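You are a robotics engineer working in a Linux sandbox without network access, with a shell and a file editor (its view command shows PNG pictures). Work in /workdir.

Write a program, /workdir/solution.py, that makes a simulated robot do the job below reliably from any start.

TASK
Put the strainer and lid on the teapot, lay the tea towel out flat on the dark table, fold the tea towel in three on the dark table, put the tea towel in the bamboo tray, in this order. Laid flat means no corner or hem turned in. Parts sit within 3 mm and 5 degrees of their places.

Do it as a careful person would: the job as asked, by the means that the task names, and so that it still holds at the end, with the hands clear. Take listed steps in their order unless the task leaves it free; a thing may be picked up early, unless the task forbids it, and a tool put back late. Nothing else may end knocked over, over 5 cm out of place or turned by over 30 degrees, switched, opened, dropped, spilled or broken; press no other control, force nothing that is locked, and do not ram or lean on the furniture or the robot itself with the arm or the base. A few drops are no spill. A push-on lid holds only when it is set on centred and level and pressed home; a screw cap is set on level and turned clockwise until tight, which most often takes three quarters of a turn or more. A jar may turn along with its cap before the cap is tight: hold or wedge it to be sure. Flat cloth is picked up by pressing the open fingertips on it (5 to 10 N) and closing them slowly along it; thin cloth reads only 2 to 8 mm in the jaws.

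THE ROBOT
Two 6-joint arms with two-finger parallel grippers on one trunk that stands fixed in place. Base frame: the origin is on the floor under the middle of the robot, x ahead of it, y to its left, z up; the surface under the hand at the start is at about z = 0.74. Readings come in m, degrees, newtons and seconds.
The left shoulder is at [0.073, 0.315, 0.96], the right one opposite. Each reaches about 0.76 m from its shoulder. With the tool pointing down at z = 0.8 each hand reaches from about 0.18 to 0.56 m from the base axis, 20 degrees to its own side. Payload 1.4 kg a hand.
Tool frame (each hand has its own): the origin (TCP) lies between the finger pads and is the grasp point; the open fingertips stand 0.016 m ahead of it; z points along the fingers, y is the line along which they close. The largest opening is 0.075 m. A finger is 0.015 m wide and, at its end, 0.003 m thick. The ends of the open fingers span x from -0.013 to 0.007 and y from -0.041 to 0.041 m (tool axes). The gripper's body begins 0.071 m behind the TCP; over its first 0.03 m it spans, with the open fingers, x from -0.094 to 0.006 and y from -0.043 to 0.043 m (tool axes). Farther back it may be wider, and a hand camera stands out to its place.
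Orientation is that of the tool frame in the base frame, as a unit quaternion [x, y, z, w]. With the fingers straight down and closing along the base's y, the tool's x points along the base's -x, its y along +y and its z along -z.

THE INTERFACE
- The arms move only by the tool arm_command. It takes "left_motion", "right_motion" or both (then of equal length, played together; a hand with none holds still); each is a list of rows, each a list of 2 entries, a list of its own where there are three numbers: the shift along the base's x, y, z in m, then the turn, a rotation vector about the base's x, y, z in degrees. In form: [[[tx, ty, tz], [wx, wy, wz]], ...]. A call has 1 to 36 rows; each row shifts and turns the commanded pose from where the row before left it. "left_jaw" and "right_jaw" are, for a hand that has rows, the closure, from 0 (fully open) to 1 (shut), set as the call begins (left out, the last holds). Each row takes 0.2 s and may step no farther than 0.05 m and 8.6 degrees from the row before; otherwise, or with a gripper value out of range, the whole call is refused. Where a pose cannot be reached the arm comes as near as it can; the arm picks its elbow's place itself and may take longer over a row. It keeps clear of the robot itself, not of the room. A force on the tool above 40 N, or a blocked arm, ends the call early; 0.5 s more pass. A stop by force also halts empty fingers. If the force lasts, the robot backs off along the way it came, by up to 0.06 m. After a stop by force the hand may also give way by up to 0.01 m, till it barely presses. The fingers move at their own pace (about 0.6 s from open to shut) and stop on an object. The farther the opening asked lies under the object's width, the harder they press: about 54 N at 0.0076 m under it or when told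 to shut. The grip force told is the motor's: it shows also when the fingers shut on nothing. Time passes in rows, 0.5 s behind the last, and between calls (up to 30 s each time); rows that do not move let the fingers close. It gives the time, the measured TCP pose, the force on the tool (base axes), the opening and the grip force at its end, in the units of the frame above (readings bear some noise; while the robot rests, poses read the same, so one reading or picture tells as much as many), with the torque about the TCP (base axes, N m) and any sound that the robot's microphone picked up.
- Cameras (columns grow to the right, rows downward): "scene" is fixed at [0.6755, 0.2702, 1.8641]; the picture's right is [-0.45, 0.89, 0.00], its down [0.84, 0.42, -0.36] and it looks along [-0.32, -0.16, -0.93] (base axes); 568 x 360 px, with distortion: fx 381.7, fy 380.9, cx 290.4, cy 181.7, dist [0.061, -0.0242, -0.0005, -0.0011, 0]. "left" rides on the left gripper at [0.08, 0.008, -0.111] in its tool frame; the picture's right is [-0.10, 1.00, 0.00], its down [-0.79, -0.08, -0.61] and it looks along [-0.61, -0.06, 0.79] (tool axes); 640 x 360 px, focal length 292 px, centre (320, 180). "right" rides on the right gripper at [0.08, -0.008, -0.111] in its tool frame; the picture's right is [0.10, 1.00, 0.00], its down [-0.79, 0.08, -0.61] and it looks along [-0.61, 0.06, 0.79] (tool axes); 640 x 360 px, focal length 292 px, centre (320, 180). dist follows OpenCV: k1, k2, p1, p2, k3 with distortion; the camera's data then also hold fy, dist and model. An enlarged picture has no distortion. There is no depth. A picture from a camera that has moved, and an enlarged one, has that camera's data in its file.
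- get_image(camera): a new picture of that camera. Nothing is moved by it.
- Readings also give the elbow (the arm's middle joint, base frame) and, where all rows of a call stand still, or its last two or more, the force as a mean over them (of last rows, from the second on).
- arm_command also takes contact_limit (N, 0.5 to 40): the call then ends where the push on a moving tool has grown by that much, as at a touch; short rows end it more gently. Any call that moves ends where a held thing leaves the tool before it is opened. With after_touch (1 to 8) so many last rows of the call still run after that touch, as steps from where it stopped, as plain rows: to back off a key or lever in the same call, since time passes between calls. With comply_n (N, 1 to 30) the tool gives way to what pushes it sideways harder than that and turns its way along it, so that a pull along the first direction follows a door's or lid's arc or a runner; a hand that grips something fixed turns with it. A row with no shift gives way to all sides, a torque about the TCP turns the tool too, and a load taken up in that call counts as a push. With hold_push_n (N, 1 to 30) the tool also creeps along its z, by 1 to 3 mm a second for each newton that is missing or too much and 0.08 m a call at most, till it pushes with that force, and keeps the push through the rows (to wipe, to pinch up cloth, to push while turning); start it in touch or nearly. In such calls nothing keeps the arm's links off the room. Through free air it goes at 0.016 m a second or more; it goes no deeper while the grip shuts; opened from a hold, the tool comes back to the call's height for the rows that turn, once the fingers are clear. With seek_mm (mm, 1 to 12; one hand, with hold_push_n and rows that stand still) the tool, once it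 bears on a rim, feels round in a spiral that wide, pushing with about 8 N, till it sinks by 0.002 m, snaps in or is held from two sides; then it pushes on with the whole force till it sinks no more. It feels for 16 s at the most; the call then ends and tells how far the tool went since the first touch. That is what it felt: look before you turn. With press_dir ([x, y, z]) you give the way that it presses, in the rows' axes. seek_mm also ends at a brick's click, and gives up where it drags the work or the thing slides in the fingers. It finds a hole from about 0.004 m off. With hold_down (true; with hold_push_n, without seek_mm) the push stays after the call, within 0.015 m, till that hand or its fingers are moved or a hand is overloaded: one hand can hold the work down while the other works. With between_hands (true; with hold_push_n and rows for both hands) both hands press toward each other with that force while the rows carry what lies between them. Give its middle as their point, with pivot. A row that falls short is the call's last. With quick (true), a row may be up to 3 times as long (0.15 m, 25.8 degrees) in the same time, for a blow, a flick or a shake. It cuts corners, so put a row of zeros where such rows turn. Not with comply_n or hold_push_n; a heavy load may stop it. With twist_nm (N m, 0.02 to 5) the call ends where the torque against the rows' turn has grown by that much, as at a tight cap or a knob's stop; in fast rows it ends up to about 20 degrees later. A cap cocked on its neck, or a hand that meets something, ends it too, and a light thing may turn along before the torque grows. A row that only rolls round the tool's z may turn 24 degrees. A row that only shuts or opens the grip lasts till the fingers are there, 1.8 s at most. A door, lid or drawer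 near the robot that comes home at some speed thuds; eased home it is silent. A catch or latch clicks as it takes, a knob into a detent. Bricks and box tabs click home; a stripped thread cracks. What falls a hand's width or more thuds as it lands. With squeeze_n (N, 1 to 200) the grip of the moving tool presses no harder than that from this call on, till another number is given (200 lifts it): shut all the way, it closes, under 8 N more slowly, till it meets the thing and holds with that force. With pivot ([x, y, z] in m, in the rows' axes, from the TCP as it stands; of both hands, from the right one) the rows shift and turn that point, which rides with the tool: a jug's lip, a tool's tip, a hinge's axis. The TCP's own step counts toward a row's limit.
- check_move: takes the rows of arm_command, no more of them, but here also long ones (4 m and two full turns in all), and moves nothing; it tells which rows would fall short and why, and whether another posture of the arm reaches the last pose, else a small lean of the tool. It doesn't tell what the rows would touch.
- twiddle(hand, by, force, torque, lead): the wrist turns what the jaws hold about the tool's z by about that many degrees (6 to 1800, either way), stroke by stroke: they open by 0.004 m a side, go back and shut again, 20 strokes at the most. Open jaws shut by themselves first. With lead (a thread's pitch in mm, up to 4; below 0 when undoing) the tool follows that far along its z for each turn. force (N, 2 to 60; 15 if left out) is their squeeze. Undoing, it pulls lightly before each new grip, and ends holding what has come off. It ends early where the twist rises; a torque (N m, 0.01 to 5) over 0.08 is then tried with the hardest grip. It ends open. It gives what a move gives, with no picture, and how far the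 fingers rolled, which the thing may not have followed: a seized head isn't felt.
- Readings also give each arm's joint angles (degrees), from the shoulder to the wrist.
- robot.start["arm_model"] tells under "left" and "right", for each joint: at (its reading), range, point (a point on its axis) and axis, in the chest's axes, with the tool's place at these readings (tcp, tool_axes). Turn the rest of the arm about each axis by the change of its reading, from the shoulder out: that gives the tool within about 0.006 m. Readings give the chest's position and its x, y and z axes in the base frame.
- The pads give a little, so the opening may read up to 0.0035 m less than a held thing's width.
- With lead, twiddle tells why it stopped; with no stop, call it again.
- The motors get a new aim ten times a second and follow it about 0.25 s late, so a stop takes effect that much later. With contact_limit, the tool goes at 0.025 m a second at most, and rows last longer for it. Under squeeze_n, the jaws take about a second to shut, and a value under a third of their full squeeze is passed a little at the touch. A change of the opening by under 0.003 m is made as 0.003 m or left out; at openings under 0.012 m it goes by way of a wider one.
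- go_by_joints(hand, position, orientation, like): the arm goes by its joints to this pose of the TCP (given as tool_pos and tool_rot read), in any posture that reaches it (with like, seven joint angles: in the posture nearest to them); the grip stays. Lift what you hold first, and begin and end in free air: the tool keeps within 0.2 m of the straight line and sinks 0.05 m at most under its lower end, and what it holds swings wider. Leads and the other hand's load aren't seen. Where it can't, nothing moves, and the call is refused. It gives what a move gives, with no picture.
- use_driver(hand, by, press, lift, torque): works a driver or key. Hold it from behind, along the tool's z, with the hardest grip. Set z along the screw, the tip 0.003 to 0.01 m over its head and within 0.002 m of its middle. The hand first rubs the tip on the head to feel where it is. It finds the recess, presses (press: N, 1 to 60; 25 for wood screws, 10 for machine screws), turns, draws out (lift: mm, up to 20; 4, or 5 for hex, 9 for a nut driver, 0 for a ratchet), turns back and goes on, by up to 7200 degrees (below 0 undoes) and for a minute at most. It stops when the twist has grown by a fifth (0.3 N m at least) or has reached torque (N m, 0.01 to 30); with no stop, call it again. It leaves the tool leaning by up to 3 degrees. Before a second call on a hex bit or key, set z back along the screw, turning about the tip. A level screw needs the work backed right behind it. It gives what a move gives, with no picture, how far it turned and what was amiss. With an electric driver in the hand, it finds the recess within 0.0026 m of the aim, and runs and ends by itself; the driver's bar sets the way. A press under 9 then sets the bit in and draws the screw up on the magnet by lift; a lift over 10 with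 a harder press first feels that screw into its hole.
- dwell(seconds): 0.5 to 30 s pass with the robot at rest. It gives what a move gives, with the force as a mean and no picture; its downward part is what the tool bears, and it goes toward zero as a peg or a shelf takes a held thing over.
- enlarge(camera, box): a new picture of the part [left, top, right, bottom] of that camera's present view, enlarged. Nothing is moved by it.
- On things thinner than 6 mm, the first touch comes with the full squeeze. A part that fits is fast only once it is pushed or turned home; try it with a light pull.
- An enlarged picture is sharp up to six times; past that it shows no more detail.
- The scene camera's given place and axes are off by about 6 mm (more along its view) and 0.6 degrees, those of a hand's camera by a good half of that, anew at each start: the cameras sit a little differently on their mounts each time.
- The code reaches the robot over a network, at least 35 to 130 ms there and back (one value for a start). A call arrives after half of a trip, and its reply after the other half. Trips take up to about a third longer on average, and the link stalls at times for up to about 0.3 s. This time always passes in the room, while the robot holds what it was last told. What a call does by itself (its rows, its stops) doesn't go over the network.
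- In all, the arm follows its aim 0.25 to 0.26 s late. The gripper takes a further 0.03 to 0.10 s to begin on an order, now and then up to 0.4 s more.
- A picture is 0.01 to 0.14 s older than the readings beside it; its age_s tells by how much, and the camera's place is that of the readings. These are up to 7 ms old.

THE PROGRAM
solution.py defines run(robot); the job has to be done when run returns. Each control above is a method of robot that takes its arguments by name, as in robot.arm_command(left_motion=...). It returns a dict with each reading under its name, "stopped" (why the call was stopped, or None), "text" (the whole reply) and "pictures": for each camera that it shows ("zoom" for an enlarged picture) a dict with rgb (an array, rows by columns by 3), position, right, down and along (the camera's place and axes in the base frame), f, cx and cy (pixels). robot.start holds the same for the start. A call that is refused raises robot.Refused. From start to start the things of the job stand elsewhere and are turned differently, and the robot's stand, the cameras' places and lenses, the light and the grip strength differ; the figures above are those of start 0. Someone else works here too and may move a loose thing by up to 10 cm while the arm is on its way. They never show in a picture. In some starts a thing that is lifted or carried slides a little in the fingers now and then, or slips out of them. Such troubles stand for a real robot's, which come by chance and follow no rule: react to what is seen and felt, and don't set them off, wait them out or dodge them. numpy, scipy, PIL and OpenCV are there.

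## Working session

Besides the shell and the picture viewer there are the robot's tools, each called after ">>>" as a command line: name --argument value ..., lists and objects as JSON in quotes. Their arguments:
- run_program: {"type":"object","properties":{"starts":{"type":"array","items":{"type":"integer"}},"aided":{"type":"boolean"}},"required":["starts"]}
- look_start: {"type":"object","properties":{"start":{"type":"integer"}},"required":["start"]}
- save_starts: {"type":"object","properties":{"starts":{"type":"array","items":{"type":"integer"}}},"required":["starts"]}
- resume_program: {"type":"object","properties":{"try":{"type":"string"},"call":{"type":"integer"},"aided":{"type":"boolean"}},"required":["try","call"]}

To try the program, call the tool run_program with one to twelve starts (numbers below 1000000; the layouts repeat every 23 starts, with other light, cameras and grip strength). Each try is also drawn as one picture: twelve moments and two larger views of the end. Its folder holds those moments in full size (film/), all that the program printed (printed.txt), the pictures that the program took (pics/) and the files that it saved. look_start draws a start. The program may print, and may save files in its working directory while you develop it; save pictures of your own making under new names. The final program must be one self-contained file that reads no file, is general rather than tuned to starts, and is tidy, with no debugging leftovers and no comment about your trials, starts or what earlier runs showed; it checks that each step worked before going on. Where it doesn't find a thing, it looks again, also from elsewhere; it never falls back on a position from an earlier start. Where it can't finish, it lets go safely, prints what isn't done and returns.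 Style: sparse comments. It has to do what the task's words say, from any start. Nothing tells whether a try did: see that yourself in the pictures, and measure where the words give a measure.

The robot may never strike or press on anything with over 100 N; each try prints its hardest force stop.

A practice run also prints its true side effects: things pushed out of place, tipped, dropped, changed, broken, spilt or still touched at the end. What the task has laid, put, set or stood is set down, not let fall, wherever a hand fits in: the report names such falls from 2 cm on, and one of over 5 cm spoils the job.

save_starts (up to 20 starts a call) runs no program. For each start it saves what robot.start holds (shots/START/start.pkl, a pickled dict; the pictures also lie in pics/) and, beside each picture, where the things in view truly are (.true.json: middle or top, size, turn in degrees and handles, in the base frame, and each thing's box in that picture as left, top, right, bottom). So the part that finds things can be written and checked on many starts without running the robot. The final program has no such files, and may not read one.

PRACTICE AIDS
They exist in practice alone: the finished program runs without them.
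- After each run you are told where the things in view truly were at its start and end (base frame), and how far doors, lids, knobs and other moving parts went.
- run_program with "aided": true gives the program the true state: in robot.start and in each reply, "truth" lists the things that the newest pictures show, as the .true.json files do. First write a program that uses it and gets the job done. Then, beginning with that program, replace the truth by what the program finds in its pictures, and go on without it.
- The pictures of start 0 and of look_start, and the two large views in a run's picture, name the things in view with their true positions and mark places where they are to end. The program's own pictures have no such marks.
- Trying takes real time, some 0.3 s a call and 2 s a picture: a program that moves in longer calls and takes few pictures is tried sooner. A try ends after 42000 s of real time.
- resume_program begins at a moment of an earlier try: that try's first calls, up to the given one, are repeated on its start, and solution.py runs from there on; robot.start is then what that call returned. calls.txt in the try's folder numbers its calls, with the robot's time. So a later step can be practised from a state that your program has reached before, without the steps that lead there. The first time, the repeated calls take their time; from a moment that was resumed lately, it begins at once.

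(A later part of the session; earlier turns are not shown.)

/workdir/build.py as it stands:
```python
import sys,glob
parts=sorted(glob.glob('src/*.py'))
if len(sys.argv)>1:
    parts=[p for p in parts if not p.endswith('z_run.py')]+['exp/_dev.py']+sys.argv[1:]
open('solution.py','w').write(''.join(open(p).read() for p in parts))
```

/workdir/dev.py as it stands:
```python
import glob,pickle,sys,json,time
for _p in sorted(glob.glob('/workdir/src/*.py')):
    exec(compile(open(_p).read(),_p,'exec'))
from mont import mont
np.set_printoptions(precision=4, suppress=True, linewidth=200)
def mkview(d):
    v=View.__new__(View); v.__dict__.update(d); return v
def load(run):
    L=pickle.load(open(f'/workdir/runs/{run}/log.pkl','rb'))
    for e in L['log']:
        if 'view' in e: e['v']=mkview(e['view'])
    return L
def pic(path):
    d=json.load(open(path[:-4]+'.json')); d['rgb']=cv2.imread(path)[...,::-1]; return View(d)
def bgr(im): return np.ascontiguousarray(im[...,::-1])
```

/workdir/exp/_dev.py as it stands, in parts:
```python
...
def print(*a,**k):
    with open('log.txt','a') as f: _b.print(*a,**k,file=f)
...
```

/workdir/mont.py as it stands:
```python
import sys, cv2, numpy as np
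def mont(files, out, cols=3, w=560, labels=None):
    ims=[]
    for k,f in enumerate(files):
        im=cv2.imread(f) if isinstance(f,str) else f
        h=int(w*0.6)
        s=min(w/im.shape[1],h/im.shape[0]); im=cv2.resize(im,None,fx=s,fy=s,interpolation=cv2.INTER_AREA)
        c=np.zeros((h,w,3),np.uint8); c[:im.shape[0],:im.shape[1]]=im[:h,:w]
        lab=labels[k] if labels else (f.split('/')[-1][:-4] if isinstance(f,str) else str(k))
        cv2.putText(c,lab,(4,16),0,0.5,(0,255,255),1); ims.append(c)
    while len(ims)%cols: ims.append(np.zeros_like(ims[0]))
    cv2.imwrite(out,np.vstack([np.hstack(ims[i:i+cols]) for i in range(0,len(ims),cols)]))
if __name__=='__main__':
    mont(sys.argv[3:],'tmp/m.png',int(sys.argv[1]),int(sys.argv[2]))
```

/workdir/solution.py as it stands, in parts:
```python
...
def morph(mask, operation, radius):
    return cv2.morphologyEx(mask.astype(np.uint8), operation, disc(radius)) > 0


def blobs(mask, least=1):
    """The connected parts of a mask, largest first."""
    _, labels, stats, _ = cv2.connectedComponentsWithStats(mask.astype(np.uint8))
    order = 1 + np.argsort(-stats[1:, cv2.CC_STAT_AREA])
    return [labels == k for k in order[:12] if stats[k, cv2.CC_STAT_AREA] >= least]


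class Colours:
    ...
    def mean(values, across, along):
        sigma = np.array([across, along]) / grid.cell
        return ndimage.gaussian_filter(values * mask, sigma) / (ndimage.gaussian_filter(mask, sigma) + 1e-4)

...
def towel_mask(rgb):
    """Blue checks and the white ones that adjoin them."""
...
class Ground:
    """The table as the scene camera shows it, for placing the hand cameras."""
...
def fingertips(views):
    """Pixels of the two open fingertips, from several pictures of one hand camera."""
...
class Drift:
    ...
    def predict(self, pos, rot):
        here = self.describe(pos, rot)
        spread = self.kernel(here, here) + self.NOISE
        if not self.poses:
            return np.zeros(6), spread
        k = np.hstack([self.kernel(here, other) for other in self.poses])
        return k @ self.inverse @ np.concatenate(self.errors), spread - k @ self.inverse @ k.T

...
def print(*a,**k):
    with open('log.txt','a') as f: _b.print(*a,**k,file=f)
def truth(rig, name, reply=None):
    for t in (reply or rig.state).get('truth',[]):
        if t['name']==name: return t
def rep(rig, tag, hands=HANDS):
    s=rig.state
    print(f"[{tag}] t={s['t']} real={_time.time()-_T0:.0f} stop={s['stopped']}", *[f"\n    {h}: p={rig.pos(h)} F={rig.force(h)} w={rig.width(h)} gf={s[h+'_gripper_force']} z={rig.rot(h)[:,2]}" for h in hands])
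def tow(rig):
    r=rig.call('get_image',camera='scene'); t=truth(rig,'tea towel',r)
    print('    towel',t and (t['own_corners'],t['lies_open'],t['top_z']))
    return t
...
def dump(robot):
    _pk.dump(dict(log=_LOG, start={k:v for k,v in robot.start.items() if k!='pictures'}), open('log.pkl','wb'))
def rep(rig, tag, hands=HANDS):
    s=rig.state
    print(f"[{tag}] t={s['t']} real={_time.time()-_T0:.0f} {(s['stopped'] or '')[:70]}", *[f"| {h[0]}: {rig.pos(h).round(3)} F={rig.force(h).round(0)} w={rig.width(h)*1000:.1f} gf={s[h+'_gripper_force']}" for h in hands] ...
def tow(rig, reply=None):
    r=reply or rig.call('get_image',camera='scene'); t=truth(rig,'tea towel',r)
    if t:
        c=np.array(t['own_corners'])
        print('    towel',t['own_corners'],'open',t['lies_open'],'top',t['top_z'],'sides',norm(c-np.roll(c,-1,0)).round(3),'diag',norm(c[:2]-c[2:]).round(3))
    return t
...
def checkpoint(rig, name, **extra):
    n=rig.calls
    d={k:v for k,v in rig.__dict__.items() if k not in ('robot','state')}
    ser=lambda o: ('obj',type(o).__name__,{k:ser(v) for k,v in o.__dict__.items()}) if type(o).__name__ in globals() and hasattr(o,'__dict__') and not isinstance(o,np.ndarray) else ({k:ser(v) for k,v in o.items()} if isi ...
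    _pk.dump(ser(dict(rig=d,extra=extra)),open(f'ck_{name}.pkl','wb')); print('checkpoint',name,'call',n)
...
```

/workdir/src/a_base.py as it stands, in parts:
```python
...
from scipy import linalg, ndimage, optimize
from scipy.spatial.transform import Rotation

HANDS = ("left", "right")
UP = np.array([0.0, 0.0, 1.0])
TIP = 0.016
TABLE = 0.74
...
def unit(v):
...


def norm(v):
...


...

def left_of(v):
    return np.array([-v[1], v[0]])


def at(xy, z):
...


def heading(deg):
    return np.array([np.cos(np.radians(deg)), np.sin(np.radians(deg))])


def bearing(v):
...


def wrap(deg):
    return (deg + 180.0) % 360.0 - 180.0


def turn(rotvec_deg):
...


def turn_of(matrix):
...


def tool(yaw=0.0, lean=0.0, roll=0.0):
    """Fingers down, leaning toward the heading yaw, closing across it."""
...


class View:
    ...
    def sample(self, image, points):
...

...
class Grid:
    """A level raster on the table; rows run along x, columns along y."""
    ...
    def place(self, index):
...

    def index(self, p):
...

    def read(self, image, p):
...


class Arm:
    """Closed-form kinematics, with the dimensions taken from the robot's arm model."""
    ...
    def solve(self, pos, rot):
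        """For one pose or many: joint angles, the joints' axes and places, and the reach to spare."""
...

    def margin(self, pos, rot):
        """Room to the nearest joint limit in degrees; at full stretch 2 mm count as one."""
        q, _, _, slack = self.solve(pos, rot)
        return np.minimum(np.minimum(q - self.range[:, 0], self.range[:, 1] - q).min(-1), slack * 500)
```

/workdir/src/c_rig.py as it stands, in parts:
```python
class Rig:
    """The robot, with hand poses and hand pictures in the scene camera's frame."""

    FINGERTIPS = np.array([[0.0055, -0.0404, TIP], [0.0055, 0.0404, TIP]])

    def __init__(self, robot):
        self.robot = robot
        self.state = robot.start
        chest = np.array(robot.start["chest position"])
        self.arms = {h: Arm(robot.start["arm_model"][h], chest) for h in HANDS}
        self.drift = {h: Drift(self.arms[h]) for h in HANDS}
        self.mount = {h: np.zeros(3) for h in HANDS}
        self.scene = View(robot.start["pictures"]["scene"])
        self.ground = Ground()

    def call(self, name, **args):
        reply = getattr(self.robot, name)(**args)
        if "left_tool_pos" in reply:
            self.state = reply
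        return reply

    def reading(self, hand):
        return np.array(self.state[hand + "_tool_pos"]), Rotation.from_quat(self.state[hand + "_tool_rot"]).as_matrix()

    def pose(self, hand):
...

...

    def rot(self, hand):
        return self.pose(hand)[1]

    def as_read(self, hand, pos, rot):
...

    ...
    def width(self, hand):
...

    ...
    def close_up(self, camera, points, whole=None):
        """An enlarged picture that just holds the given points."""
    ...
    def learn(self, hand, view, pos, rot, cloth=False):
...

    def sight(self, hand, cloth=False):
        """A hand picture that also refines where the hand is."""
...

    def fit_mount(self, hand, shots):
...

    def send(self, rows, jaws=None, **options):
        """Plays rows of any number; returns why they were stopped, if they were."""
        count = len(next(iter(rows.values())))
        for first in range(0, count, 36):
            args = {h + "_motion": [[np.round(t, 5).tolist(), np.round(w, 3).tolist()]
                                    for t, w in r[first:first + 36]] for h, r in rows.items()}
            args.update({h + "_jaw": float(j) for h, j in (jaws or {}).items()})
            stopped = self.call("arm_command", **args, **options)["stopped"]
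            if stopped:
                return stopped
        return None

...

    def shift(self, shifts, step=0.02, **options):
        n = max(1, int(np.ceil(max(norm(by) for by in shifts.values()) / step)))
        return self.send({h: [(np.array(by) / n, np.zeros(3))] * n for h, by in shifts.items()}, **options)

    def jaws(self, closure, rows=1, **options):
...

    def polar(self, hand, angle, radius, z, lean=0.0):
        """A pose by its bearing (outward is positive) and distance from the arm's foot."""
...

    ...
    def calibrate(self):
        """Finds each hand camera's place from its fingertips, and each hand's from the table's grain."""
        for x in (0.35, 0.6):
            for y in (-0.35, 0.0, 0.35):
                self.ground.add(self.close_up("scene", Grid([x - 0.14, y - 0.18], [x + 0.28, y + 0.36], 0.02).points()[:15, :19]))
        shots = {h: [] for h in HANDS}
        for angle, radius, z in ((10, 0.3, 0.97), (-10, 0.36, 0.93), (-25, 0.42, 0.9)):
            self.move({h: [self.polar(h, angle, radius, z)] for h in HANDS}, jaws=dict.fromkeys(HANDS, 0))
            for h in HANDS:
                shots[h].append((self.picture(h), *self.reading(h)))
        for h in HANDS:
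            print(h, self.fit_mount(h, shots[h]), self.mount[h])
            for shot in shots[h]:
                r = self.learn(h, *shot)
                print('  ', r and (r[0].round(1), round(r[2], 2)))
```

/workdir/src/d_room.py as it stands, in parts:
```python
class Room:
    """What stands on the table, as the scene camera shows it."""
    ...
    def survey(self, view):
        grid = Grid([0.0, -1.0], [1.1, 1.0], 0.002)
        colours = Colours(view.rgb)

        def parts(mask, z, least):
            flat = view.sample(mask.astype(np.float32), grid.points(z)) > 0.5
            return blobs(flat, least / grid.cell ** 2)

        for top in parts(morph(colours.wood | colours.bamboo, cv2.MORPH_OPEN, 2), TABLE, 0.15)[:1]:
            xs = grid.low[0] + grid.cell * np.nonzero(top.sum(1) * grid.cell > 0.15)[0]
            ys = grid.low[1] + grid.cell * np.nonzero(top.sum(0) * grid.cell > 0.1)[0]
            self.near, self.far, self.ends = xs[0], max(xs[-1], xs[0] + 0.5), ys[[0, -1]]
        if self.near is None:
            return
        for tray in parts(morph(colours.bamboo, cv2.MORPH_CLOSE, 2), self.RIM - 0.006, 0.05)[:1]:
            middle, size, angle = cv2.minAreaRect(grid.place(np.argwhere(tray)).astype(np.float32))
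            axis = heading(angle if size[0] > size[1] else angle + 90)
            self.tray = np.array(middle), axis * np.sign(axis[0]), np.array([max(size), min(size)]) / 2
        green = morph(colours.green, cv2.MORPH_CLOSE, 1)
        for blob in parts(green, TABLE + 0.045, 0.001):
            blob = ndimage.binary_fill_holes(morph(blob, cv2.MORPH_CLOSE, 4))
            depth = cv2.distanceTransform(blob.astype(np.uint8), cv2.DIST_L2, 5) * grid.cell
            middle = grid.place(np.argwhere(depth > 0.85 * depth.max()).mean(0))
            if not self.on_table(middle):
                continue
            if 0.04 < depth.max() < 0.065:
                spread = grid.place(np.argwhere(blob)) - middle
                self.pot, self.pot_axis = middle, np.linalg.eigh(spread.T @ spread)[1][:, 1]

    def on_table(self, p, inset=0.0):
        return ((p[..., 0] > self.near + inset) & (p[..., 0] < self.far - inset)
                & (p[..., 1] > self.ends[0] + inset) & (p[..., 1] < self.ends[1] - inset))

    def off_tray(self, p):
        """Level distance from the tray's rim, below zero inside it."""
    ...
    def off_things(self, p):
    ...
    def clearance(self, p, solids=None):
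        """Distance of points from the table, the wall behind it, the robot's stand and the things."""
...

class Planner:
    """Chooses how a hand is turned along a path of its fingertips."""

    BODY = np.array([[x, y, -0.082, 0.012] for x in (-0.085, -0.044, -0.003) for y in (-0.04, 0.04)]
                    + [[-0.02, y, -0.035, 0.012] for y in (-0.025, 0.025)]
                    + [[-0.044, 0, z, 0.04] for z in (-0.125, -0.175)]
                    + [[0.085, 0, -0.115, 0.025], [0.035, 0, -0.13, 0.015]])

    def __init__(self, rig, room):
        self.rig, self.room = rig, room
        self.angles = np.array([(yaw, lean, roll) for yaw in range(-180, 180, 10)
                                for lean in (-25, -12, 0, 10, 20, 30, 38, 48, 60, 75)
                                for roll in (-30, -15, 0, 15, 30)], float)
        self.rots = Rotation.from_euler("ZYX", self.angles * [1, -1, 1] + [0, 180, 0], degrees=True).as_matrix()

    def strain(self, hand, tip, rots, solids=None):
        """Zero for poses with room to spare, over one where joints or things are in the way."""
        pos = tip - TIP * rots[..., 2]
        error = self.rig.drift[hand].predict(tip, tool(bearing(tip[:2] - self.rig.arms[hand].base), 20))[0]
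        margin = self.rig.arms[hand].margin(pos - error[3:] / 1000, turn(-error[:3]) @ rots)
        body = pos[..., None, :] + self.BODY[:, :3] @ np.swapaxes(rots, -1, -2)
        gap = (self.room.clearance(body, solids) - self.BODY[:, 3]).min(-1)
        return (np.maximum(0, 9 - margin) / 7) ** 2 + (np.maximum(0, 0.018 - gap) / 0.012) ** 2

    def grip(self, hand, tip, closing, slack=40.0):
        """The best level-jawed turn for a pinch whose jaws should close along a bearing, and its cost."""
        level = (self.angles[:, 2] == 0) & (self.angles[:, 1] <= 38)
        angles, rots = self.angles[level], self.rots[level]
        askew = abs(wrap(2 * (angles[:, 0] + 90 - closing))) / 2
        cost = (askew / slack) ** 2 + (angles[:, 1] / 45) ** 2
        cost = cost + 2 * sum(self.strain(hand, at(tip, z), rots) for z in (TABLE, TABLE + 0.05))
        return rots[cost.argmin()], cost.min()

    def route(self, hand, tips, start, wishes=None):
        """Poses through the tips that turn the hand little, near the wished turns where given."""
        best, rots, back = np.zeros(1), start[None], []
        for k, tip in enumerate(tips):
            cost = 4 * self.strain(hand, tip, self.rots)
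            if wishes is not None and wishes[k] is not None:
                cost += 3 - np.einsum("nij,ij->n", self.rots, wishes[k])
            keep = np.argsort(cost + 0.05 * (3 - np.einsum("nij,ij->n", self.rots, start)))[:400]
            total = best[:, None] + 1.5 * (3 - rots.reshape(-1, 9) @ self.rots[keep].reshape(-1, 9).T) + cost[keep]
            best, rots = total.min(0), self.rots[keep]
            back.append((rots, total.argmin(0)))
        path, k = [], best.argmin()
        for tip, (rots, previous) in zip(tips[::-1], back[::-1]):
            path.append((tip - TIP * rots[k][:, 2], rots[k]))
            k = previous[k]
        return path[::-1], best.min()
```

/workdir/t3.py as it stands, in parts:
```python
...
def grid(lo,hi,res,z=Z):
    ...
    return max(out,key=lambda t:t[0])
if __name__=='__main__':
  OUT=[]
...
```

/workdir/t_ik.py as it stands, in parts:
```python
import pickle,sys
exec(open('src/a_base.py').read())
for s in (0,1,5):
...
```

```bash
cd /workdir && python3 mont.py 4 480 runs/007_start{0,2,5,10}/pics/002_zoom.png runs/006_start{1,3,6}/pics/0*_zoom.png 2>/dev/null; ls runs/006_start1/pics | head -60; python3 - <<'E'
from dev import *
L=load('006_start1')
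for e in L['log']: print(e['tag'], e['v'].rgb.shape, e['v'].f)
E
```

```text
000_left.json
000_left.png
000_right.json
000_right.png
000_scene.json
000_scene.png
002_zoom.json
002_zoom.png
003_zoom.json
003_zoom.png
004_zoom.json
004_zoom.png
005_zoom.json
005_zoom.png
006_zoom.json
006_zoom.png
007_zoom.json
007_zoom.png
008_zoom.json
008_zoom.png
009_zoom.json
009_zoom.png
010_zoom.json
010_zoom.png
013_left.json
013_left.png
014_right.json
014_right.png
016_left.json
016_left.png
017_right.json
017_right.png
019_left.json
019_left.png
020_right.json
020_right.png
022_left.json
022_left.png
023_right.json
023_right.png
026_left.json
026_left.png
027_right.json
027_right.png
029_left.json
029_left.png
030_right.json
030_right.png
033_left.json
033_left.png
034_right.json
034_right.png
036_left.json
036_left.png
037_right.json
037_right.png
039_left.json
039_left.png
040_right.json
040_right.png
scene (357, 568, 3) [384. 384.]
teapot (357, 568, 3) [2323.1 2323.1]
tea strainer (357, 568, 3) [2319.9 2319.9]
teapot lid (357, 568, 3) [2319.9 2319.9]
tea towel (357, 568, 3) [1212.4 1212.4]
tile (357, 568, 3) [768.1 768.1]
tile (357, 568, 3) [767. 767.]
tile (357, 568, 3) [768.1 768.1]
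tile (357, 568, 3) [767. 767.]
left (360, 640, 3) [292. 292.]
right (360, 640, 3) [292. 292.]
left (360, 640, 3) [292. 292.]
right (360, 640, 3) [292. 292.]
left (360, 640, 3) [292. 292.]
right (360, 640, 3) [292. 292.]
left (360, 640, 3) [292. 292.]
right (360, 640, 3) [292. 292.]
left (360, 640, 3) [292. 292.]
right (360, 640, 3) [292. 292.]
left (360, 640, 3) [292. 292.]
right (360, 640, 3) [292. 292.]
left (360, 640, 3) [292. 292.]
right (360, 640, 3) [292. 292.]
left (360, 640, 3) [292. 292.]
right (360, 640, 3) [292. 292.]
left (360, 640, 3) [292. 292.]
right (360, 640, 3) [292. 292.]
```

View /workdir/runs/007_start0/pics/002_zoom.png

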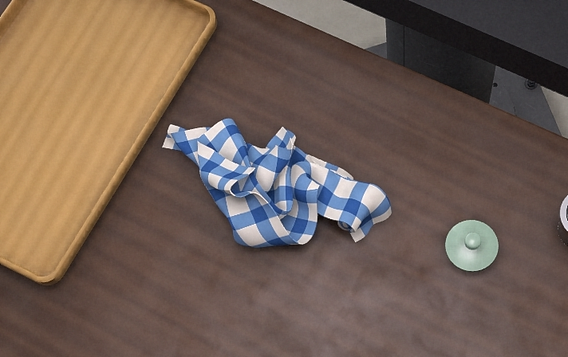

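```bash
cd /workdir && python3 - <<'E'
from dev import *
ims=[]
for s in (0,1,2,3,5,6):
    L=load(f'006_start{s}')
    for e in L['log']:
        if e['tag']=='tea towel': ims.append(bgr(e['v'].rgb))
mont(ims,'tmp/m.png',3,480)
E
```

```text
(no output)
```

View /workdir/tmp/m.png

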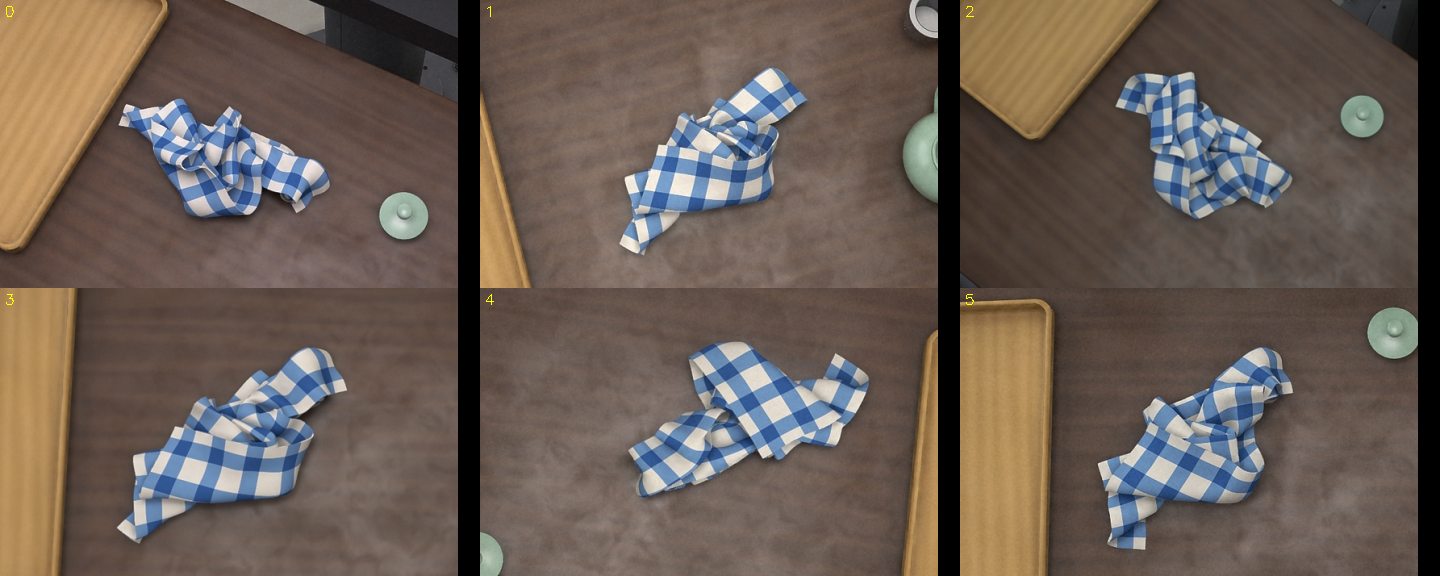

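```bash
cd /workdir && python3 - <<'E'
import re
p='src/c_rig.py'; s=open(p).read()
s=s.replace('''        self.ground = Ground()

    def call''','''        self.ground = Ground()
        self.aim = {h: self.reading(h) for h in HANDS}

    def call''')
old=s[s.index('    def send(self'):s.index('    def shift(self')]
new='''    def settle(self, hands=HANDS):
        """For hands at rest in free air: the next move starts from where they have got to."""
        self.aim.update({h: self.reading(h) for h in hands})

    def send(self, rows, jaws=None, **options):
        """Plays rows of any number; returns why they were stopped, if they were."""
        count = len(next(iter(rows.values())))
        for first in range(0, count, 36):
            args = {h + "_motion": [[np.round(t, 5).tolist(), np.round(w, 3).tolist()]
                                    for t, w in r[first:first + 36]] for h, r in rows.items()}
            args.update({h + "_jaw": float(j) for h, j in (jaws or {}).items()})
            stopped = self.call("arm_command", **args, **options)["stopped"]
            if stopped:
                self.settle(rows)
                return stopped
            for h, r in rows.items():
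                for t, w in r[first:first + 36]:
                    self.aim[h] = self.aim[h][0] + t, turn(w) @ self.aim[h][1]
        return None

    def move(self, paths, step=0.048, swing=8.4, jaws=None, **options):
        """Takes each hand through its poses (position, rotation), the hands in step."""
        keys = {h: [self.aim[h]] + [self.as_read(h, *pose) for pose in path] for h, path in paths.items()}
        places = {h: np.array([pos for pos, _ in k]) for h, k in keys.items()}
        turns = {h: Rotation.from_matrix([rot for _, rot in k]) for h, k in keys.items()}
        legs = np.max([np.maximum(norm(np.diff(places[h], axis=0)) / step,
                                  np.degrees((turns[h][1:] * turns[h][:-1].inv()).magnitude()) / swing) for h in keys], 0)
        clock = np.r_[0, np.cumsum(legs + 1e-6)]
        ticks = np.linspace(0, clock[-1], int(np.ceil(clock[-1])) + 1)
        rows = {}
        for h in keys:
            spots = np.stack([np.interp(ticks, clock, c) for c in places[h].T], 1)
            rots = Slerp(clock, turns[h])(ticks)
            rows[h] = list(zip(np.diff(spots, axis=0), (rots[1:] * rots[:-1].inv()).as_rotvec(degrees=True)))
        return self.send(rows, jaws, **options)

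'''
s=s.replace(old,new)
s=s.replace('''            print(h, self.fit_mount(h, shots[h]), self.mount[h])
            for shot in shots[h]:
                r = self.learn(h, *shot)
                print('  ', r and (r[0].round(1), round(r[2], 2)))
''','''            self.fit_mount(h, shots[h])
            for shot in shots[h]:
                self.learn(h, *shot)
''')
s=s.replace('''    def rot(self, hand):''','''    def tip(self, hand):
        pos, rot = self.pose(hand)
        return pos + TIP * rot[:, 2]

    def rot(self, hand):''')
open(p,'w').write(s)
p='src/a_base.py'; s=open(p).read()
s=s.replace('import Rotation','import Rotation, Slerp')
old=s[s.index('    def margin(self'):]
new='''    def margin(self, pos, rot):
        """Joint angles, and the room to the nearest limit in degrees; at full stretch 2 mm count as one."""
        q, _, _, slack = self.solve(pos, rot)
        return q, np.minimum(np.minimum(q - self.range[:, 0], self.range[:, 1] - q).min(-1), slack * 500)
'''
s=s.replace(old,new)
s=s.replace('''def left_of(v):
    return np.array([-v[1], v[0]])''','''def left_of(v):
    return np.stack([-v[..., 1], v[..., 0]], -1)''')
s=s.replace('''    return np.array([np.cos(np.radians(deg)), np.sin(np.radians(deg))])''','''    return np.stack([np.cos(np.radians(deg)), np.sin(np.radians(deg))], -1)''')
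s=s.replace('''def wrap(deg):''','''def over(value, limit, scale):
    """A cost that is zero up to the limit and one a scale beyond it."""
    return (np.maximum(0, (value - limit) / scale)) ** 2


def wrap(deg):''')
open(p,'w').write(s)

p='src/d_room.py'; s=open(p).read()
old=s[s.index('class Planner:'):]
new='''class Planner:
    """Chooses how a hand is turned along a path of its fingertips."""

    BODY = np.array([[x, y, -0.082, 0.012] for x in (-0.085, -0.044, -0.003) for y in (-0.04, 0.04)]
                    + [[-0.02, y, -0.035, 0.012] for y in (-0.025, 0.025)]
                    + [[-0.044, 0, z, 0.04] for z in (-0.125, -0.175)]
                    + [[0.085, 0, -0.115, 0.025], [0.035, 0, -0.13, 0.015]])
    TRANSIT = 0.93

    def __init__(self, rig, room):
        self.rig, self.room = rig, room
        self.angles = np.array([(yaw, lean, roll) for yaw in range(-180, 180, 10)
                                for lean in (-36, -24, -12, 0, 10, 20, 30, 38, 48, 60, 72, 84)
                                for roll in (-36, -24, -12, 0, 12, 24, 36)], float)
        self.rots = Rotation.from_euler("ZYX", self.angles * [1, -1, 1] + [0, 180, 0], degrees=True).as_matrix()

    def strain(self, hand, tip, rots, solids=None):
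        """Joint angles, and a cost: zero with room to spare, over one where limits or things are in the way."""
        arm = self.rig.arms[hand]
        pos = tip - TIP * rots[..., 2]
        error = self.rig.drift[hand].predict(tip, tool(bearing(tip[:2] - arm.base), 20))[0]
        q, margin = arm.margin(pos - error[3:] / 1000, turn(-error[:3]) @ rots)
        body = pos[..., None, :] + self.BODY[:, :3] @ np.swapaxes(rots, -1, -2)
        gap = (self.room.clearance(body, solids) - self.BODY[:, 3]).min(-1)
        return q, over(-margin, -9, 7) + over(-gap, -0.018, 0.012)

    def grip(self, hand, spot, closing, slack=30.0):
        """The best turn for a pinch whose jaws should close along a bearing, and its cost."""
        level = (self.angles[:, 2] == 0) & (abs(self.angles[:, 1]) <= 38)
        angles, rots = self.angles[level], self.rots[level]
        askew = abs(wrap(2 * (angles[:, 0] + 90 - closing))) / 2
        (q, low), (_, high) = (self.strain(hand, at(spot, z), rots) for z in (TABLE, TABLE + 0.06))
        cost = (askew / slack) ** 2 + (angles[:, 1] / 45) ** 2 + (q[:, 5] / 200) ** 2 + 2 * (low + high)
        return rots[cost.argmin()], cost.min()

    def route(self, hand, tips, wishes, end=None):
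        """Poses through the tips that work the wrist little and keep near the wished turns."""
        best, joints, back = np.zeros(1), self.rig.arms[hand].solve(*self.rig.reading(hand))[0][None], []
        for k, (tip, wish) in enumerate(zip(tips, wishes)):
            rots = end[None] if end is not None and k == len(tips) - 1 else np.r_[wish[None], self.rots]
            q, cost = self.strain(hand, tip, rots)
            cost = 4 * cost + 0.5 * (3 - np.einsum("nij,ij->n", rots, wish))
            keep = np.argsort(cost)[:500]
            total = best[:, None] + (((joints[:, None] - q[keep]) / 45) ** 2).sum(-1) + cost[keep]
            best, joints = total.min(0), q[keep]
            back.append((rots[keep], total.argmin(0)))
        path, k = [], best.argmin()
        for tip, (rots, previous) in zip(tips[::-1], back[::-1]):
            path.append((tip - TIP * rots[k][:, 2], rots[k]))
            k = previous[k]
        return path[::-1]

    def follow(self, tips, ends, exact=False, **options):
        """Takes the fingertips through their points while the hands turn toward the given ends."""
        tips = {h: np.r_[[self.rig.tip(h)], points] for h, points in tips.items()}
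        legs = np.max([norm(np.diff(points, axis=0)) for points in tips.values()], 0)
        knots = np.concatenate([k + np.arange(1, n + 1) / n for k, n in enumerate(np.ceil(legs / 0.09 + 1e-6))])
        share = np.interp(knots, range(len(legs) + 1), np.r_[0, np.cumsum(legs + 1e-6)])
        paths = {}
        for h, points in tips.items():
            points = np.stack([np.interp(knots, range(len(points)), c) for c in points.T], 1)
            start = self.rig.rot(h)
            change = turn_of(ends[h] @ start.T)
            wishes = [turn(change * s) @ start for s in share / share[-1]]
            paths[h] = self.route(h, points, wishes, ends[h] if exact else None)
        return self.rig.move(paths, **options)

    def travel(self, goals, **options):
        """Brings hands over the things on the table to poses given as (fingertips, turn)."""
        tips = {}
        for h, (tip, _) in goals.items():
            here = self.rig.tip(h)
            far = norm(tip[:2] - here[:2]) > 0.03
            tips[h] = [at(p, max(p[2], self.TRANSIT)) if far else p for p in (here, tip)] + [tip]
        stopped = self.follow(tips, {h: rot for h, (_, rot) in goals.items()}, exact=True, **options)
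        self.rig.settle(goals)
        return stopped

    def park(self, hands=HANDS):
        return self.travel({h: self.rig.polar(h, 60, 0.27, 0.97) for h in hands})
'''
s=s.replace(old,new)
s=s.replace('''    def on_table(self, p, inset=0.0):
        return ((p[..., 0] > self.near + inset) & (p[..., 0] < self.far - inset)
                & (p[..., 1] > self.ends[0] + inset) & (p[..., 1] < self.ends[1] - inset))
''','''    def on_table(self, p):
        """Level distance inward from the table's nearest edge."""
        return np.min([p[..., 0] - self.near, self.far - p[..., 0], p[..., 1] - self.ends[0], self.ends[1] - p[..., 1]], 0)
''')
s=s.replace('if not self.on_table(middle):','if self.on_table(middle) < 0:')
open(p,'w').write(s)
E
cat > src/f_towel.py <<'E'


class Shape:
    """The towel's outline on the table."""

    def __init__(self, view, grid):
        self.grid = grid
        points = grid.points(TABLE + 0.003)
        parts = blobs(morph(view.sample(towel_mask(view.rgb).astype(np.float32), points) > 0.5, cv2.MORPH_CLOSE, 2))
        self.mask = ndimage.binary_fill_holes(parts[0]) if parts else np.zeros(grid.shape, bool)
        self.area = self.mask.sum() * grid.cell ** 2
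        self.rgb = view.sample(view.rgb, points)
        if parts:
            contour = cv2.findContours(self.mask.astype(np.uint8), cv2.RETR_EXTERNAL, cv2.CHAIN_APPROX_NONE)[0][0]
            self.outline = grid.place(contour[::-1, 0, ::-1])
            self.hull = self.outline[cv2.convexHull(self.outline.astype(np.float32), returnPoints=False)[:, 0]]
            self.cells = grid.place(np.argwhere(self.mask))
            self.middle = self.cells.mean(0)

    def ends(self):
        apart = norm(self.hull[:, None] - self.hull)
        return self.hull[list(np.unravel_index(apart.argmax(), apart.shape))]

    def about(self, point, radius):
        return self.cells[norm(self.cells - point) < radius]

    def inward(self, point):
        return unit(self.about(point, 0.035).mean(0) - point)


class Towel:
    """Spreads, folds and stows the towel."""

    INSET = 0.015
    HOVER = TABLE + 0.12

    def __init__(self, rig, room, planner):
        self.rig, self.room, self.planner = rig, room, planner
        self.grips = {}

    def look(self):
        self.planner.park()
        whole = self.rig.look("scene")
        rough = Shape(whole, Grid([0.05, -0.9], [0.95, 0.9], 0.004))
        if rough.area < 0.003:
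            return None
        low, high = rough.hull.min(0) - 0.05, rough.hull.max(0) + 0.05
        around = rough.hull + 0.03 * unit(rough.hull - rough.middle)
        self.view = self.rig.close_up("scene", np.c_[around, np.full(len(around), TABLE)], whole)
        return Shape(self.view, Grid(low, high, 0.001))

    def pinch(self, spots, opening=0.4):
        """Pinches the cloth up at (place, closing direction) with each hand named."""
        rig = self.rig
        rots = {h: self.planner.grip(h, spot, bearing(closing))[0] for h, (spot, closing) in spots.items()}

        def poses(*heights):
            return {h: [(at(spots[h][0], z) - TIP * rot[:, 2], rot) for z in heights] for h, rot in rots.items()}

        self.planner.travel({h: (at(spots[h][0], self.HOVER), rots[h]) for h in spots}, jaws=dict.fromkeys(spots, opening))
        for h in spots:
            rig.sight(h)
        rig.move(poses(TABLE + 0.03), step=0.04)
        rig.settle(spots)
        rig.move(poses(TABLE - 0.015), step=0.015)
        rig.jaws(dict.fromkeys(spots, 1), rows=2)
        self.grips = rots
        return self.holds()

    def holds(self):
        return all(self.rig.width(h) > 0.0012 for h in self.grips)

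    def release(self, hands=None):
        hands = list(hands or self.grips)
        self.rig.jaws(dict.fromkeys(hands, 0.3), rows=1)
        for h in hands:
            self.grips.pop(h, None)
        self.rig.shift({h: 0.05 * UP for h in hands}, step=0.025)

    def stretch(self, most):
        """Draws the hands apart until the cloth is taut, eases off, and returns its span."""
        rig = self.rig
        rig.settle()
        while self.holds():
            line = rig.tip("left") - rig.tip("right")
            lag = (rig.aim["left"][0] - rig.aim["right"][0] - rig.reading("left")[0] + rig.reading("right")[0]) @ unit(line)
            if lag > 0.028 or norm(line) > most:
                by = unit(line) * max(0, lag - 0.012) / 2
                rig.shift({"left": -by, "right": by})
                return norm(line) - 0.15 * lag
            rig.shift({"left": 0.02 * unit(line), "right": -0.02 * unit(line)})
        return None

    def reach(self, hand, spot, most=0.54):
        radius = norm(spot - self.rig.arms[hand].base)
        return over(radius, most, 0.05) + over(-radius, -0.2, 0.03) + over(-spot[..., 0], -0.21, 0.02)

    def access(self, hand, spot):
        """The cost of pinching or letting go at a place."""
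        return (self.reach(hand, spot) + over(-self.room.off_things(spot), -0.08, 0.04)
                + over(-abs(self.room.off_tray(spot)), -0.035, 0.025) + over(-self.room.on_table(spot), -0.025, 0.015))

    def plot(self, hands, span, length, width, extra):
        """Where to lay hanging cloth: the hands' last middle and the way in which it trails."""
        room = self.room
        x, y, angle = np.meshgrid(room.near + np.arange(0.03, 0.5, 0.02), np.arange(-0.56, 0.57, 0.02), np.arange(-180, 180, 15))
        middle, trail = np.c_[x.ravel(), y.ravel()], heading(angle.ravel())
        across = left_of(trail) * np.sign(trail[:, :1] + 1e-6)
        sides = {"left": span / 2, "right": -span / 2}
        cost = 0
        for h in hands:
            spot = middle + sides[h] * across
            cost = cost + self.access(h, spot) + self.reach(h, spot + trail * length, 0.62)
        if len(hands) == 2:
            cost = cost + over(-across[:, 1], -0.8, 0.3)
        rim = [(a, b) for a in np.linspace(0, length, 6) for b in np.linspace(-width / 2, width / 2, 5)]
        cloth = middle[:, None] + np.array(rim) @ np.stack([trail, across], 1)
        cost = cost + over(-room.off_things(cloth).min(1), -0.05, 0.025) + over(-room.on_table(cloth).min(1), -0.01, 0.015)
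        cost = cost + extra(middle, trail, across, room.off_tray(cloth))
        k = cost.argmin()
        return middle[k], trail[k], {h: middle[k] + sides[h] * across[k] for h in hands}, cost[k]
E
cat > exp/e6.py <<'E'
def see(T,tag):
    s=T.look(); rig=T.rig
    r=rig.call('get_image',camera='scene'); t=truth(rig,'tea towel',r)
    keep(rig,tag,T.view,truth=t); print(tag,'area',round(s.area,4),'len',norm(np.diff(s.ends(),axis=0)).round(3),'call',rig.calls); tow(rig,r)
    return s,t
def snap(T,tag):
    rig=T.rig
    p=np.mean([rig.tip(h) for h in T.grips],0)
    pts=np.array([[p[0]+a,p[1]+b,z] for a in(-.15,.15) for b in(-.25,.25) for z in(TABLE,p[2])])
    keep(rig,tag,rig.close_up('scene',pts)); rep(rig,tag); tow(rig)
def ends_of(T,dirs,trail_dirs):
    return {h:turn([0,0,wrap(bearing(trail_dirs[h])-bearing(dirs[h]))])@T.grips[h] for h in T.grips}
def lay(T,spots,trail,length,ends,drag=0.04):
    P=T.planner
    st=P.follow({h:[at(spots[h]+trail*a,z) for a,z in ((length*.75+drag*.3,TABLE+length*.8),(0.06,TABLE+0.07),(0,TABLE+0.008))] for h in spots},ends,step=0.04)
    rep(T.rig,'laid'); T.release()
def run(robot):
    rig=Rig(robot); room=Room(); P=Planner(rig,room); T=Towel(rig,room,P)
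    rig.park(); room.survey(rig.look('scene')); print('room',room.near,room.tray,room.pot)
    for n in ('tea strainer','teapot lid'):
        t=truth(rig,n,robot.start)
        if t: room.parts[n]=np.array(t['centre'][:2]+[t['foot_top_z'][1]])
    rig.calibrate()
    try:
        s,t=see(T,'heap')
        e=min(s.ends(),key=lambda p:len(s.about(p,0.06)))
        u=s.inward(e); spot=e+u*T.INSET
        h=min(HANDS,key=lambda h:T.reach(h,spot,0.3)); o=HANDS[h=='left']
        print('A',h,spot,T.pinch({h:(spot,left_of(u))})); rep(rig,'A')
        L=0.47
        m,trail,spots,c=T.plot([h],0,L,0.12,lambda m,tr,ac,tray:T.access(o,m+tr*L)+0.3*(tray<0).mean(1)+over(tr[:,1]*(1 if h=='left' else -1),-0.7,0.3))
        print('plot',m,trail,c)
        ends=ends_of(T,{h:u},{h:trail})
        P.follow({h:[at(spot,0.9),at((spot+m+trail*L)/2,1.2),at(m+trail*L,TABLE+L+0.04)]},ends); rig.call('dwell',seconds=1.0); snap(T,'hangA')
        lay(T,spots,trail,L,ends)
        s,t=see(T,'afterA'); checkpoint(rig,'A',room=room)
        E=sorted(s.ends(),key=lambda p:-p[1]); U={h:s.inward(e) for h,e in zip(HANDS,E)}
        S={h:e+U[h]*T.INSET for h,e in zip(HANDS,E)}
        print('B',S,T.pinch({h:(S[h],left_of(U[h])) for h in HANDS})); rep(rig,'B')
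        L=0.235
        m,trail,spots,c=T.plot(HANDS,0.455,L,0.4,lambda m,tr,ac,tray:1.0*(tray<0).mean(1)+over(-tr[:,0],-0.8,0.5))
        print('plot',m,trail,c)
        line=unit(spots['left']-spots['right'])
        ends=ends_of(T,U,{'left':-line,'right':line})
        d=min(norm(S['left']-S['right'])-0.01,0.40); top=m+trail*(L+0.03); z=TABLE+L+0.08
        P.follow({h:[at(S[h],0.85),at(top+sg*line*d/2,z)] for h,sg in zip(HANDS,(1,-1))},ends); snap(T,'upB')
        span=T.stretch(0.5); print('span',span); snap(T,'hangB')
        spots={h:m+sg*line*span/2 for h,sg in zip(HANDS,(1,-1))}
        lay(T,spots,trail,L,ends)
        s,t=see(T,'afterB'); checkpoint(rig,'B',room=room)
    finally:
        dump(robot)
E
cat > t12.py <<'E'
# dry run with a fake robot: kinematic only, pictures from the start
from dev import *
import pickle
start=pickle.load(open('shots/0/start.pkl','rb'))
class Fake:
    def __init__(s): s.start=start; s.st=dict(start)
    def arm_command(s,**a):
        st=dict(s.st)
        for h in HANDS:
            if h+'_motion' in a:
                p=np.array(st[h+'_tool_pos']); R=Rotation.from_quat(st[h+'_tool_rot']).as_matrix()
                assert 1<=len(a[h+'_motion'])<=36
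                worst=99
                for t,w in a[h+'_motion']:
                    assert norm(t)<=.05 and norm(w)<=8.6,(t,w)
                    p=p+t; R=turn(w)@R; worst=min(worst,s.arms[h].margin(p,R)[1])
                print(h,len(a[h+'_motion']),p.round(3),R[:,2].round(2),'margin',round(worst,1))
                st[h+'_tool_pos']=p.tolist(); st[h+'_tool_rot']=Rotation.from_matrix(R).as_quat().tolist()
        st['stopped']=None; s.st=st; return st
    def get_image(s,camera): return dict(s.st,pictures=start['pictures'])
    def enlarge(s,camera,box): return dict(s.st,pictures={'zoom':start['pictures'][camera]})
    def dwell(s,seconds): return s.st
if __name__=='__main__':
    import builtins
    src=open('solution.py').read().replace("with open('log.txt','a') as f: _b.print(*a,**k,file=f)","_b.print(*a,**k)").replace("'log.pkl'","'tmp/log.pkl'").replace("f'ck_","f'tmp/ck_")
    g={}; exec(compile(src,'solution.py','exec'),g)
    start['truth']=json.load(open('shots/0/pics/000_scene.true.json'))['things']; start['stopped']=None
    f=Fake(); f.arms={h:Arm(start['arm_model'][h],np.array(start['chest position'])) for h in HANDS}
    g['Rig'].learn=lambda *a,**k:None
    t=time.time(); g['run'](f); print(time.time()-t)
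E
python3 build.py exp/e6.py && python3 t12.py 2>&1 | cut -c1-170 | grep -v towel
```

```text
left 11 [0.17  0.536 1.   ] [-0. -0. -1.] margin 5.5
right 11 [ 0.17  -0.536  1.   ] [-0. -0. -1.] margin 6.9
room 0.194 (array([ 0.429, -0.309]), array([ 1., -0.]), array([0.183, 0.117])) [0.4068 0.5125]
left 7 [0.356 0.352 0.97 ] [-0. -0. -1.] margin 8.8
right 7 [ 0.356 -0.352  0.97 ] [ 0. -0. -1.] margin 8.8
left 3 [0.415 0.238 0.93 ] [-0. -0. -1.] margin 14.5
right 3 [ 0.415 -0.237  0.93 ] [ 0. -0. -1.] margin 14.5
left 3 [0.441 0.123 0.9  ] [-0.  0. -1.] margin 12.0
right 3 [ 0.441 -0.122  0.9  ] [ 0. -0. -1.] margin 12.0
left 12 [0.195 0.534 0.986] [-0. -0. -1.] margin 10.5
right 12 [ 0.195 -0.534  0.986] [-0. -0. -1.] margin 10.5
heap area 0.0216 len [0.274] call 21
right 19 [ 0.398 -0.169  0.876] [-0. -0. -1.] margin 10.5
right 3 [ 0.398 -0.169  0.786] [-0.  0. -1.] margin 35.9
right 4 [ 0.398 -0.169  0.741] [-0.  0. -1.] margin 49.4
right 2 [ 0.398 -0.169  0.741] [-0.  0. -1.] margin 55.3
A right [ 0.3982 -0.169 ] True
[A] t=0.0 real=2  | l: [0.195 0.534 0.986] F=[-1. -1. -0.] w=75.0 gf=0.0 | r: [ 0.398 -0.169  0.741] F=[0. 1. 0.] w=75.0 gf=0.1
plot [ 0.264 -0.56 ] [0. 1.] 0.06
right 13 [ 0.256 -0.101  1.259] [ 0.47  0.69 -0.54] margin 8.1
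[hangA] t=0.0 real=3  | l: [0.195 0.534 0.986] F=[-1. -1. -0.] w=75.0 gf=0.0 | r: [ 0.256 -0.101  1.259] F=[0. 1. 0.] w=75.0 gf=0.1
right 17 [ 0.267 -0.562  0.764] [-0.18  0.1  -0.98] margin 10.8
[laid] t=0.0 real=3  | l: [0.195 0.534 0.986] F=[-1. -1. -0.] w=75.0 gf=0.0 | r: [ 0.267 -0.562  0.764] F=[0. 1. 0.] w=75.0 gf=0.1
right 1 [ 0.267 -0.562  0.764] [-0.18  0.1  -0.98] margin 15.3
right 2 [ 0.267 -0.562  0.814] [-0.18  0.1  -0.98] margin 15.3
left 15 [0.195 0.534 0.986] [-0. -0. -1.] margin 10.5
right 15 [ 0.195 -0.534  0.986] [ 0. -0. -1.] margin 10.5
afterA area 0.0216 len [0.274] call 37
checkpoint A call 37
left 20 [0.372 0.073 0.876] [ 0.  0. -1.] margin 11.5
right 20 [ 0.398 -0.169  0.876] [-0.  0. -1.] margin 11.4
left 3 [0.372 0.073 0.786] [ 0.  0. -1.] margin 31.1
right 3 [ 0.398 -0.169  0.786] [-0.  0. -1.] margin 35.9
left 4 [0.372 0.073 0.741] [ 0.  0. -1.] margin 43.8
right 4 [ 0.398 -0.169  0.741] [-0.  0. -1.] margin 49.4
left 2 [0.372 0.073 0.741] [ 0.  0. -1.] margin 49.2
right 2 [ 0.398 -0.169  0.741] [-0.  0. -1.] margin 55.3
B {'left': array([0.3722, 0.0734]), 'right': array([ 0.3982, -0.169 ])} True
[B] t=0.0 real=4  | l: [0.372 0.073 0.741] F=[-1. -1. -0.] w=75.0 gf=0.0 | r: [ 0.398 -0.169  0.741] F=[0. 1. 0.] w=75.0 gf=0.1
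plot [0.404 0.12 ] [ 0.9659 -0.2588] 0.044589405785781744
left 15 [0.679 0.174 1.062] [ 0.7  -0.59 -0.4 ] margin 14.3
right 15 [ 0.62  -0.071  1.064] [ 0.59  0.6  -0.54] margin 13.3
[upB] t=0.0 real=4  | l: [0.679 0.174 1.062] F=[-1. -1. -0.] w=75.0 gf=0.0 | r: [ 0.62  -0.071  1.064] F=[0. 1. 0.] w=75.0 gf=0.1
left 1 [0.684 0.193 1.062] [ 0.7  -0.59 -0.4 ] margin 12.4
right 1 [ 0.615 -0.09   1.064] [ 0.59  0.6  -0.54] margin 17.5
left 1 [0.689 0.212 1.062] [ 0.7  -0.59 -0.4 ] margin 10.1
right 1 [ 0.61  -0.11   1.064] [ 0.59  0.6  -0.54] margin 21.3
left 1 [0.695 0.232 1.062] [ 0.7  -0.59 -0.4 ] margin 7.4
right 1 [ 0.605 -0.129  1.064] [ 0.59  0.6  -0.54] margin 24.9
left 1 [0.7   0.251 1.062] [ 0.7  -0.59 -0.4 ] margin 4.4
right 1 [ 0.6   -0.148  1.064] [ 0.59  0.6  -0.54] margin 28.0
left 1 [0.705 0.27  1.062] [ 0.7  -0.59 -0.4 ] margin 1.1
right 1 [ 0.594 -0.168  1.064] [ 0.59  0.6  -0.54] margin 30.8
left 1 [0.71  0.29  1.062] [ 0.7  -0.59 -0.4 ] margin -2.6
right 1 [ 0.589 -0.187  1.064] [ 0.59  0.6  -0.54] margin 33.2
left 1 [0.715 0.309 1.062] [ 0.7  -0.59 -0.4 ] margin -6.6
right 1 [ 0.584 -0.206  1.064] [ 0.59  0.6  -0.54] margin 35.1
left 1 [0.715 0.309 1.062] [ 0.7  -0.59 -0.4 ] margin -6.6
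right 1 [ 0.584 -0.206  1.064] [ 0.59  0.6  -0.54] margin 35.1
span 0.5137927872863227
[hangB] t=0.0 real=4  | l: [0.715 0.309 1.062] F=[-1. -1. -0.] w=75.0 gf=0.0 | r: [ 0.584 -0.206  1.064] F=[0. 1. 0.] w=75.0 gf=0.1
left 12 [0.474 0.371 0.763] [-0.21 -0.17 -0.96] margin -2.1
right 12 [ 0.34  -0.131  0.763] [-0.18  0.2  -0.96] margin 39.8
[laid] t=0.0 real=5  | l: [0.474 0.371 0.763] F=[-1. -1. -0.] w=75.0 gf=0.0 | r: [ 0.34  -0.131  0.763] F=[0. 1. 0.] w=75.0 gf=0.1
left 1 [0.474 0.371 0.763] [-0.21 -0.17 -0.96] margin 18.9
right 1 [ 0.34  -0.131  0.763] [-0.18  0.2  -0.96] margin 49.9
left 2 [0.474 0.371 0.813] [-0.21 -0.17 -0.96] margin 14.9
right 2 [ 0.34  -0.131  0.813] [-0.18  0.2  -0.96] margin 40.4
left 22 [0.195 0.534 0.986] [-0.  0. -1.] margin 9.5
right 22 [ 0.195 -0.534  0.986] [-0. -0. -1.] margin 10.5
afterB area 0.0216 len [0.274] call 63
checkpoint B call 63
5.118553876876831
```

```bash
cd /workdir && python3 - <<'E'
p='src/f_towel.py'; s=open(p).read()
s=s.replace('''        return over(radius, most, 0.05) + over(-radius, -0.2, 0.03) + over(-spot[..., 0], -0.21, 0.02)''','''        return (over(radius, most, 0.05) + over(radius, most - 0.2, 0.4) + over(-radius, -0.26, 0.06)
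                + over(-spot[..., 0], -0.22, 0.025))''')
open(p,'w').write(s)
E
python3 build.py exp/e6.py && python3 t12.py 2>&1 | cut -c1-170 | grep -E "plot|margin -"
```

```text
plot [ 0.264 -0.46 ] [0. 1.] 0.06311350413388293
plot [ 0.284 -0.12 ] [0.9659 0.2588] 0.3531549123286906
```

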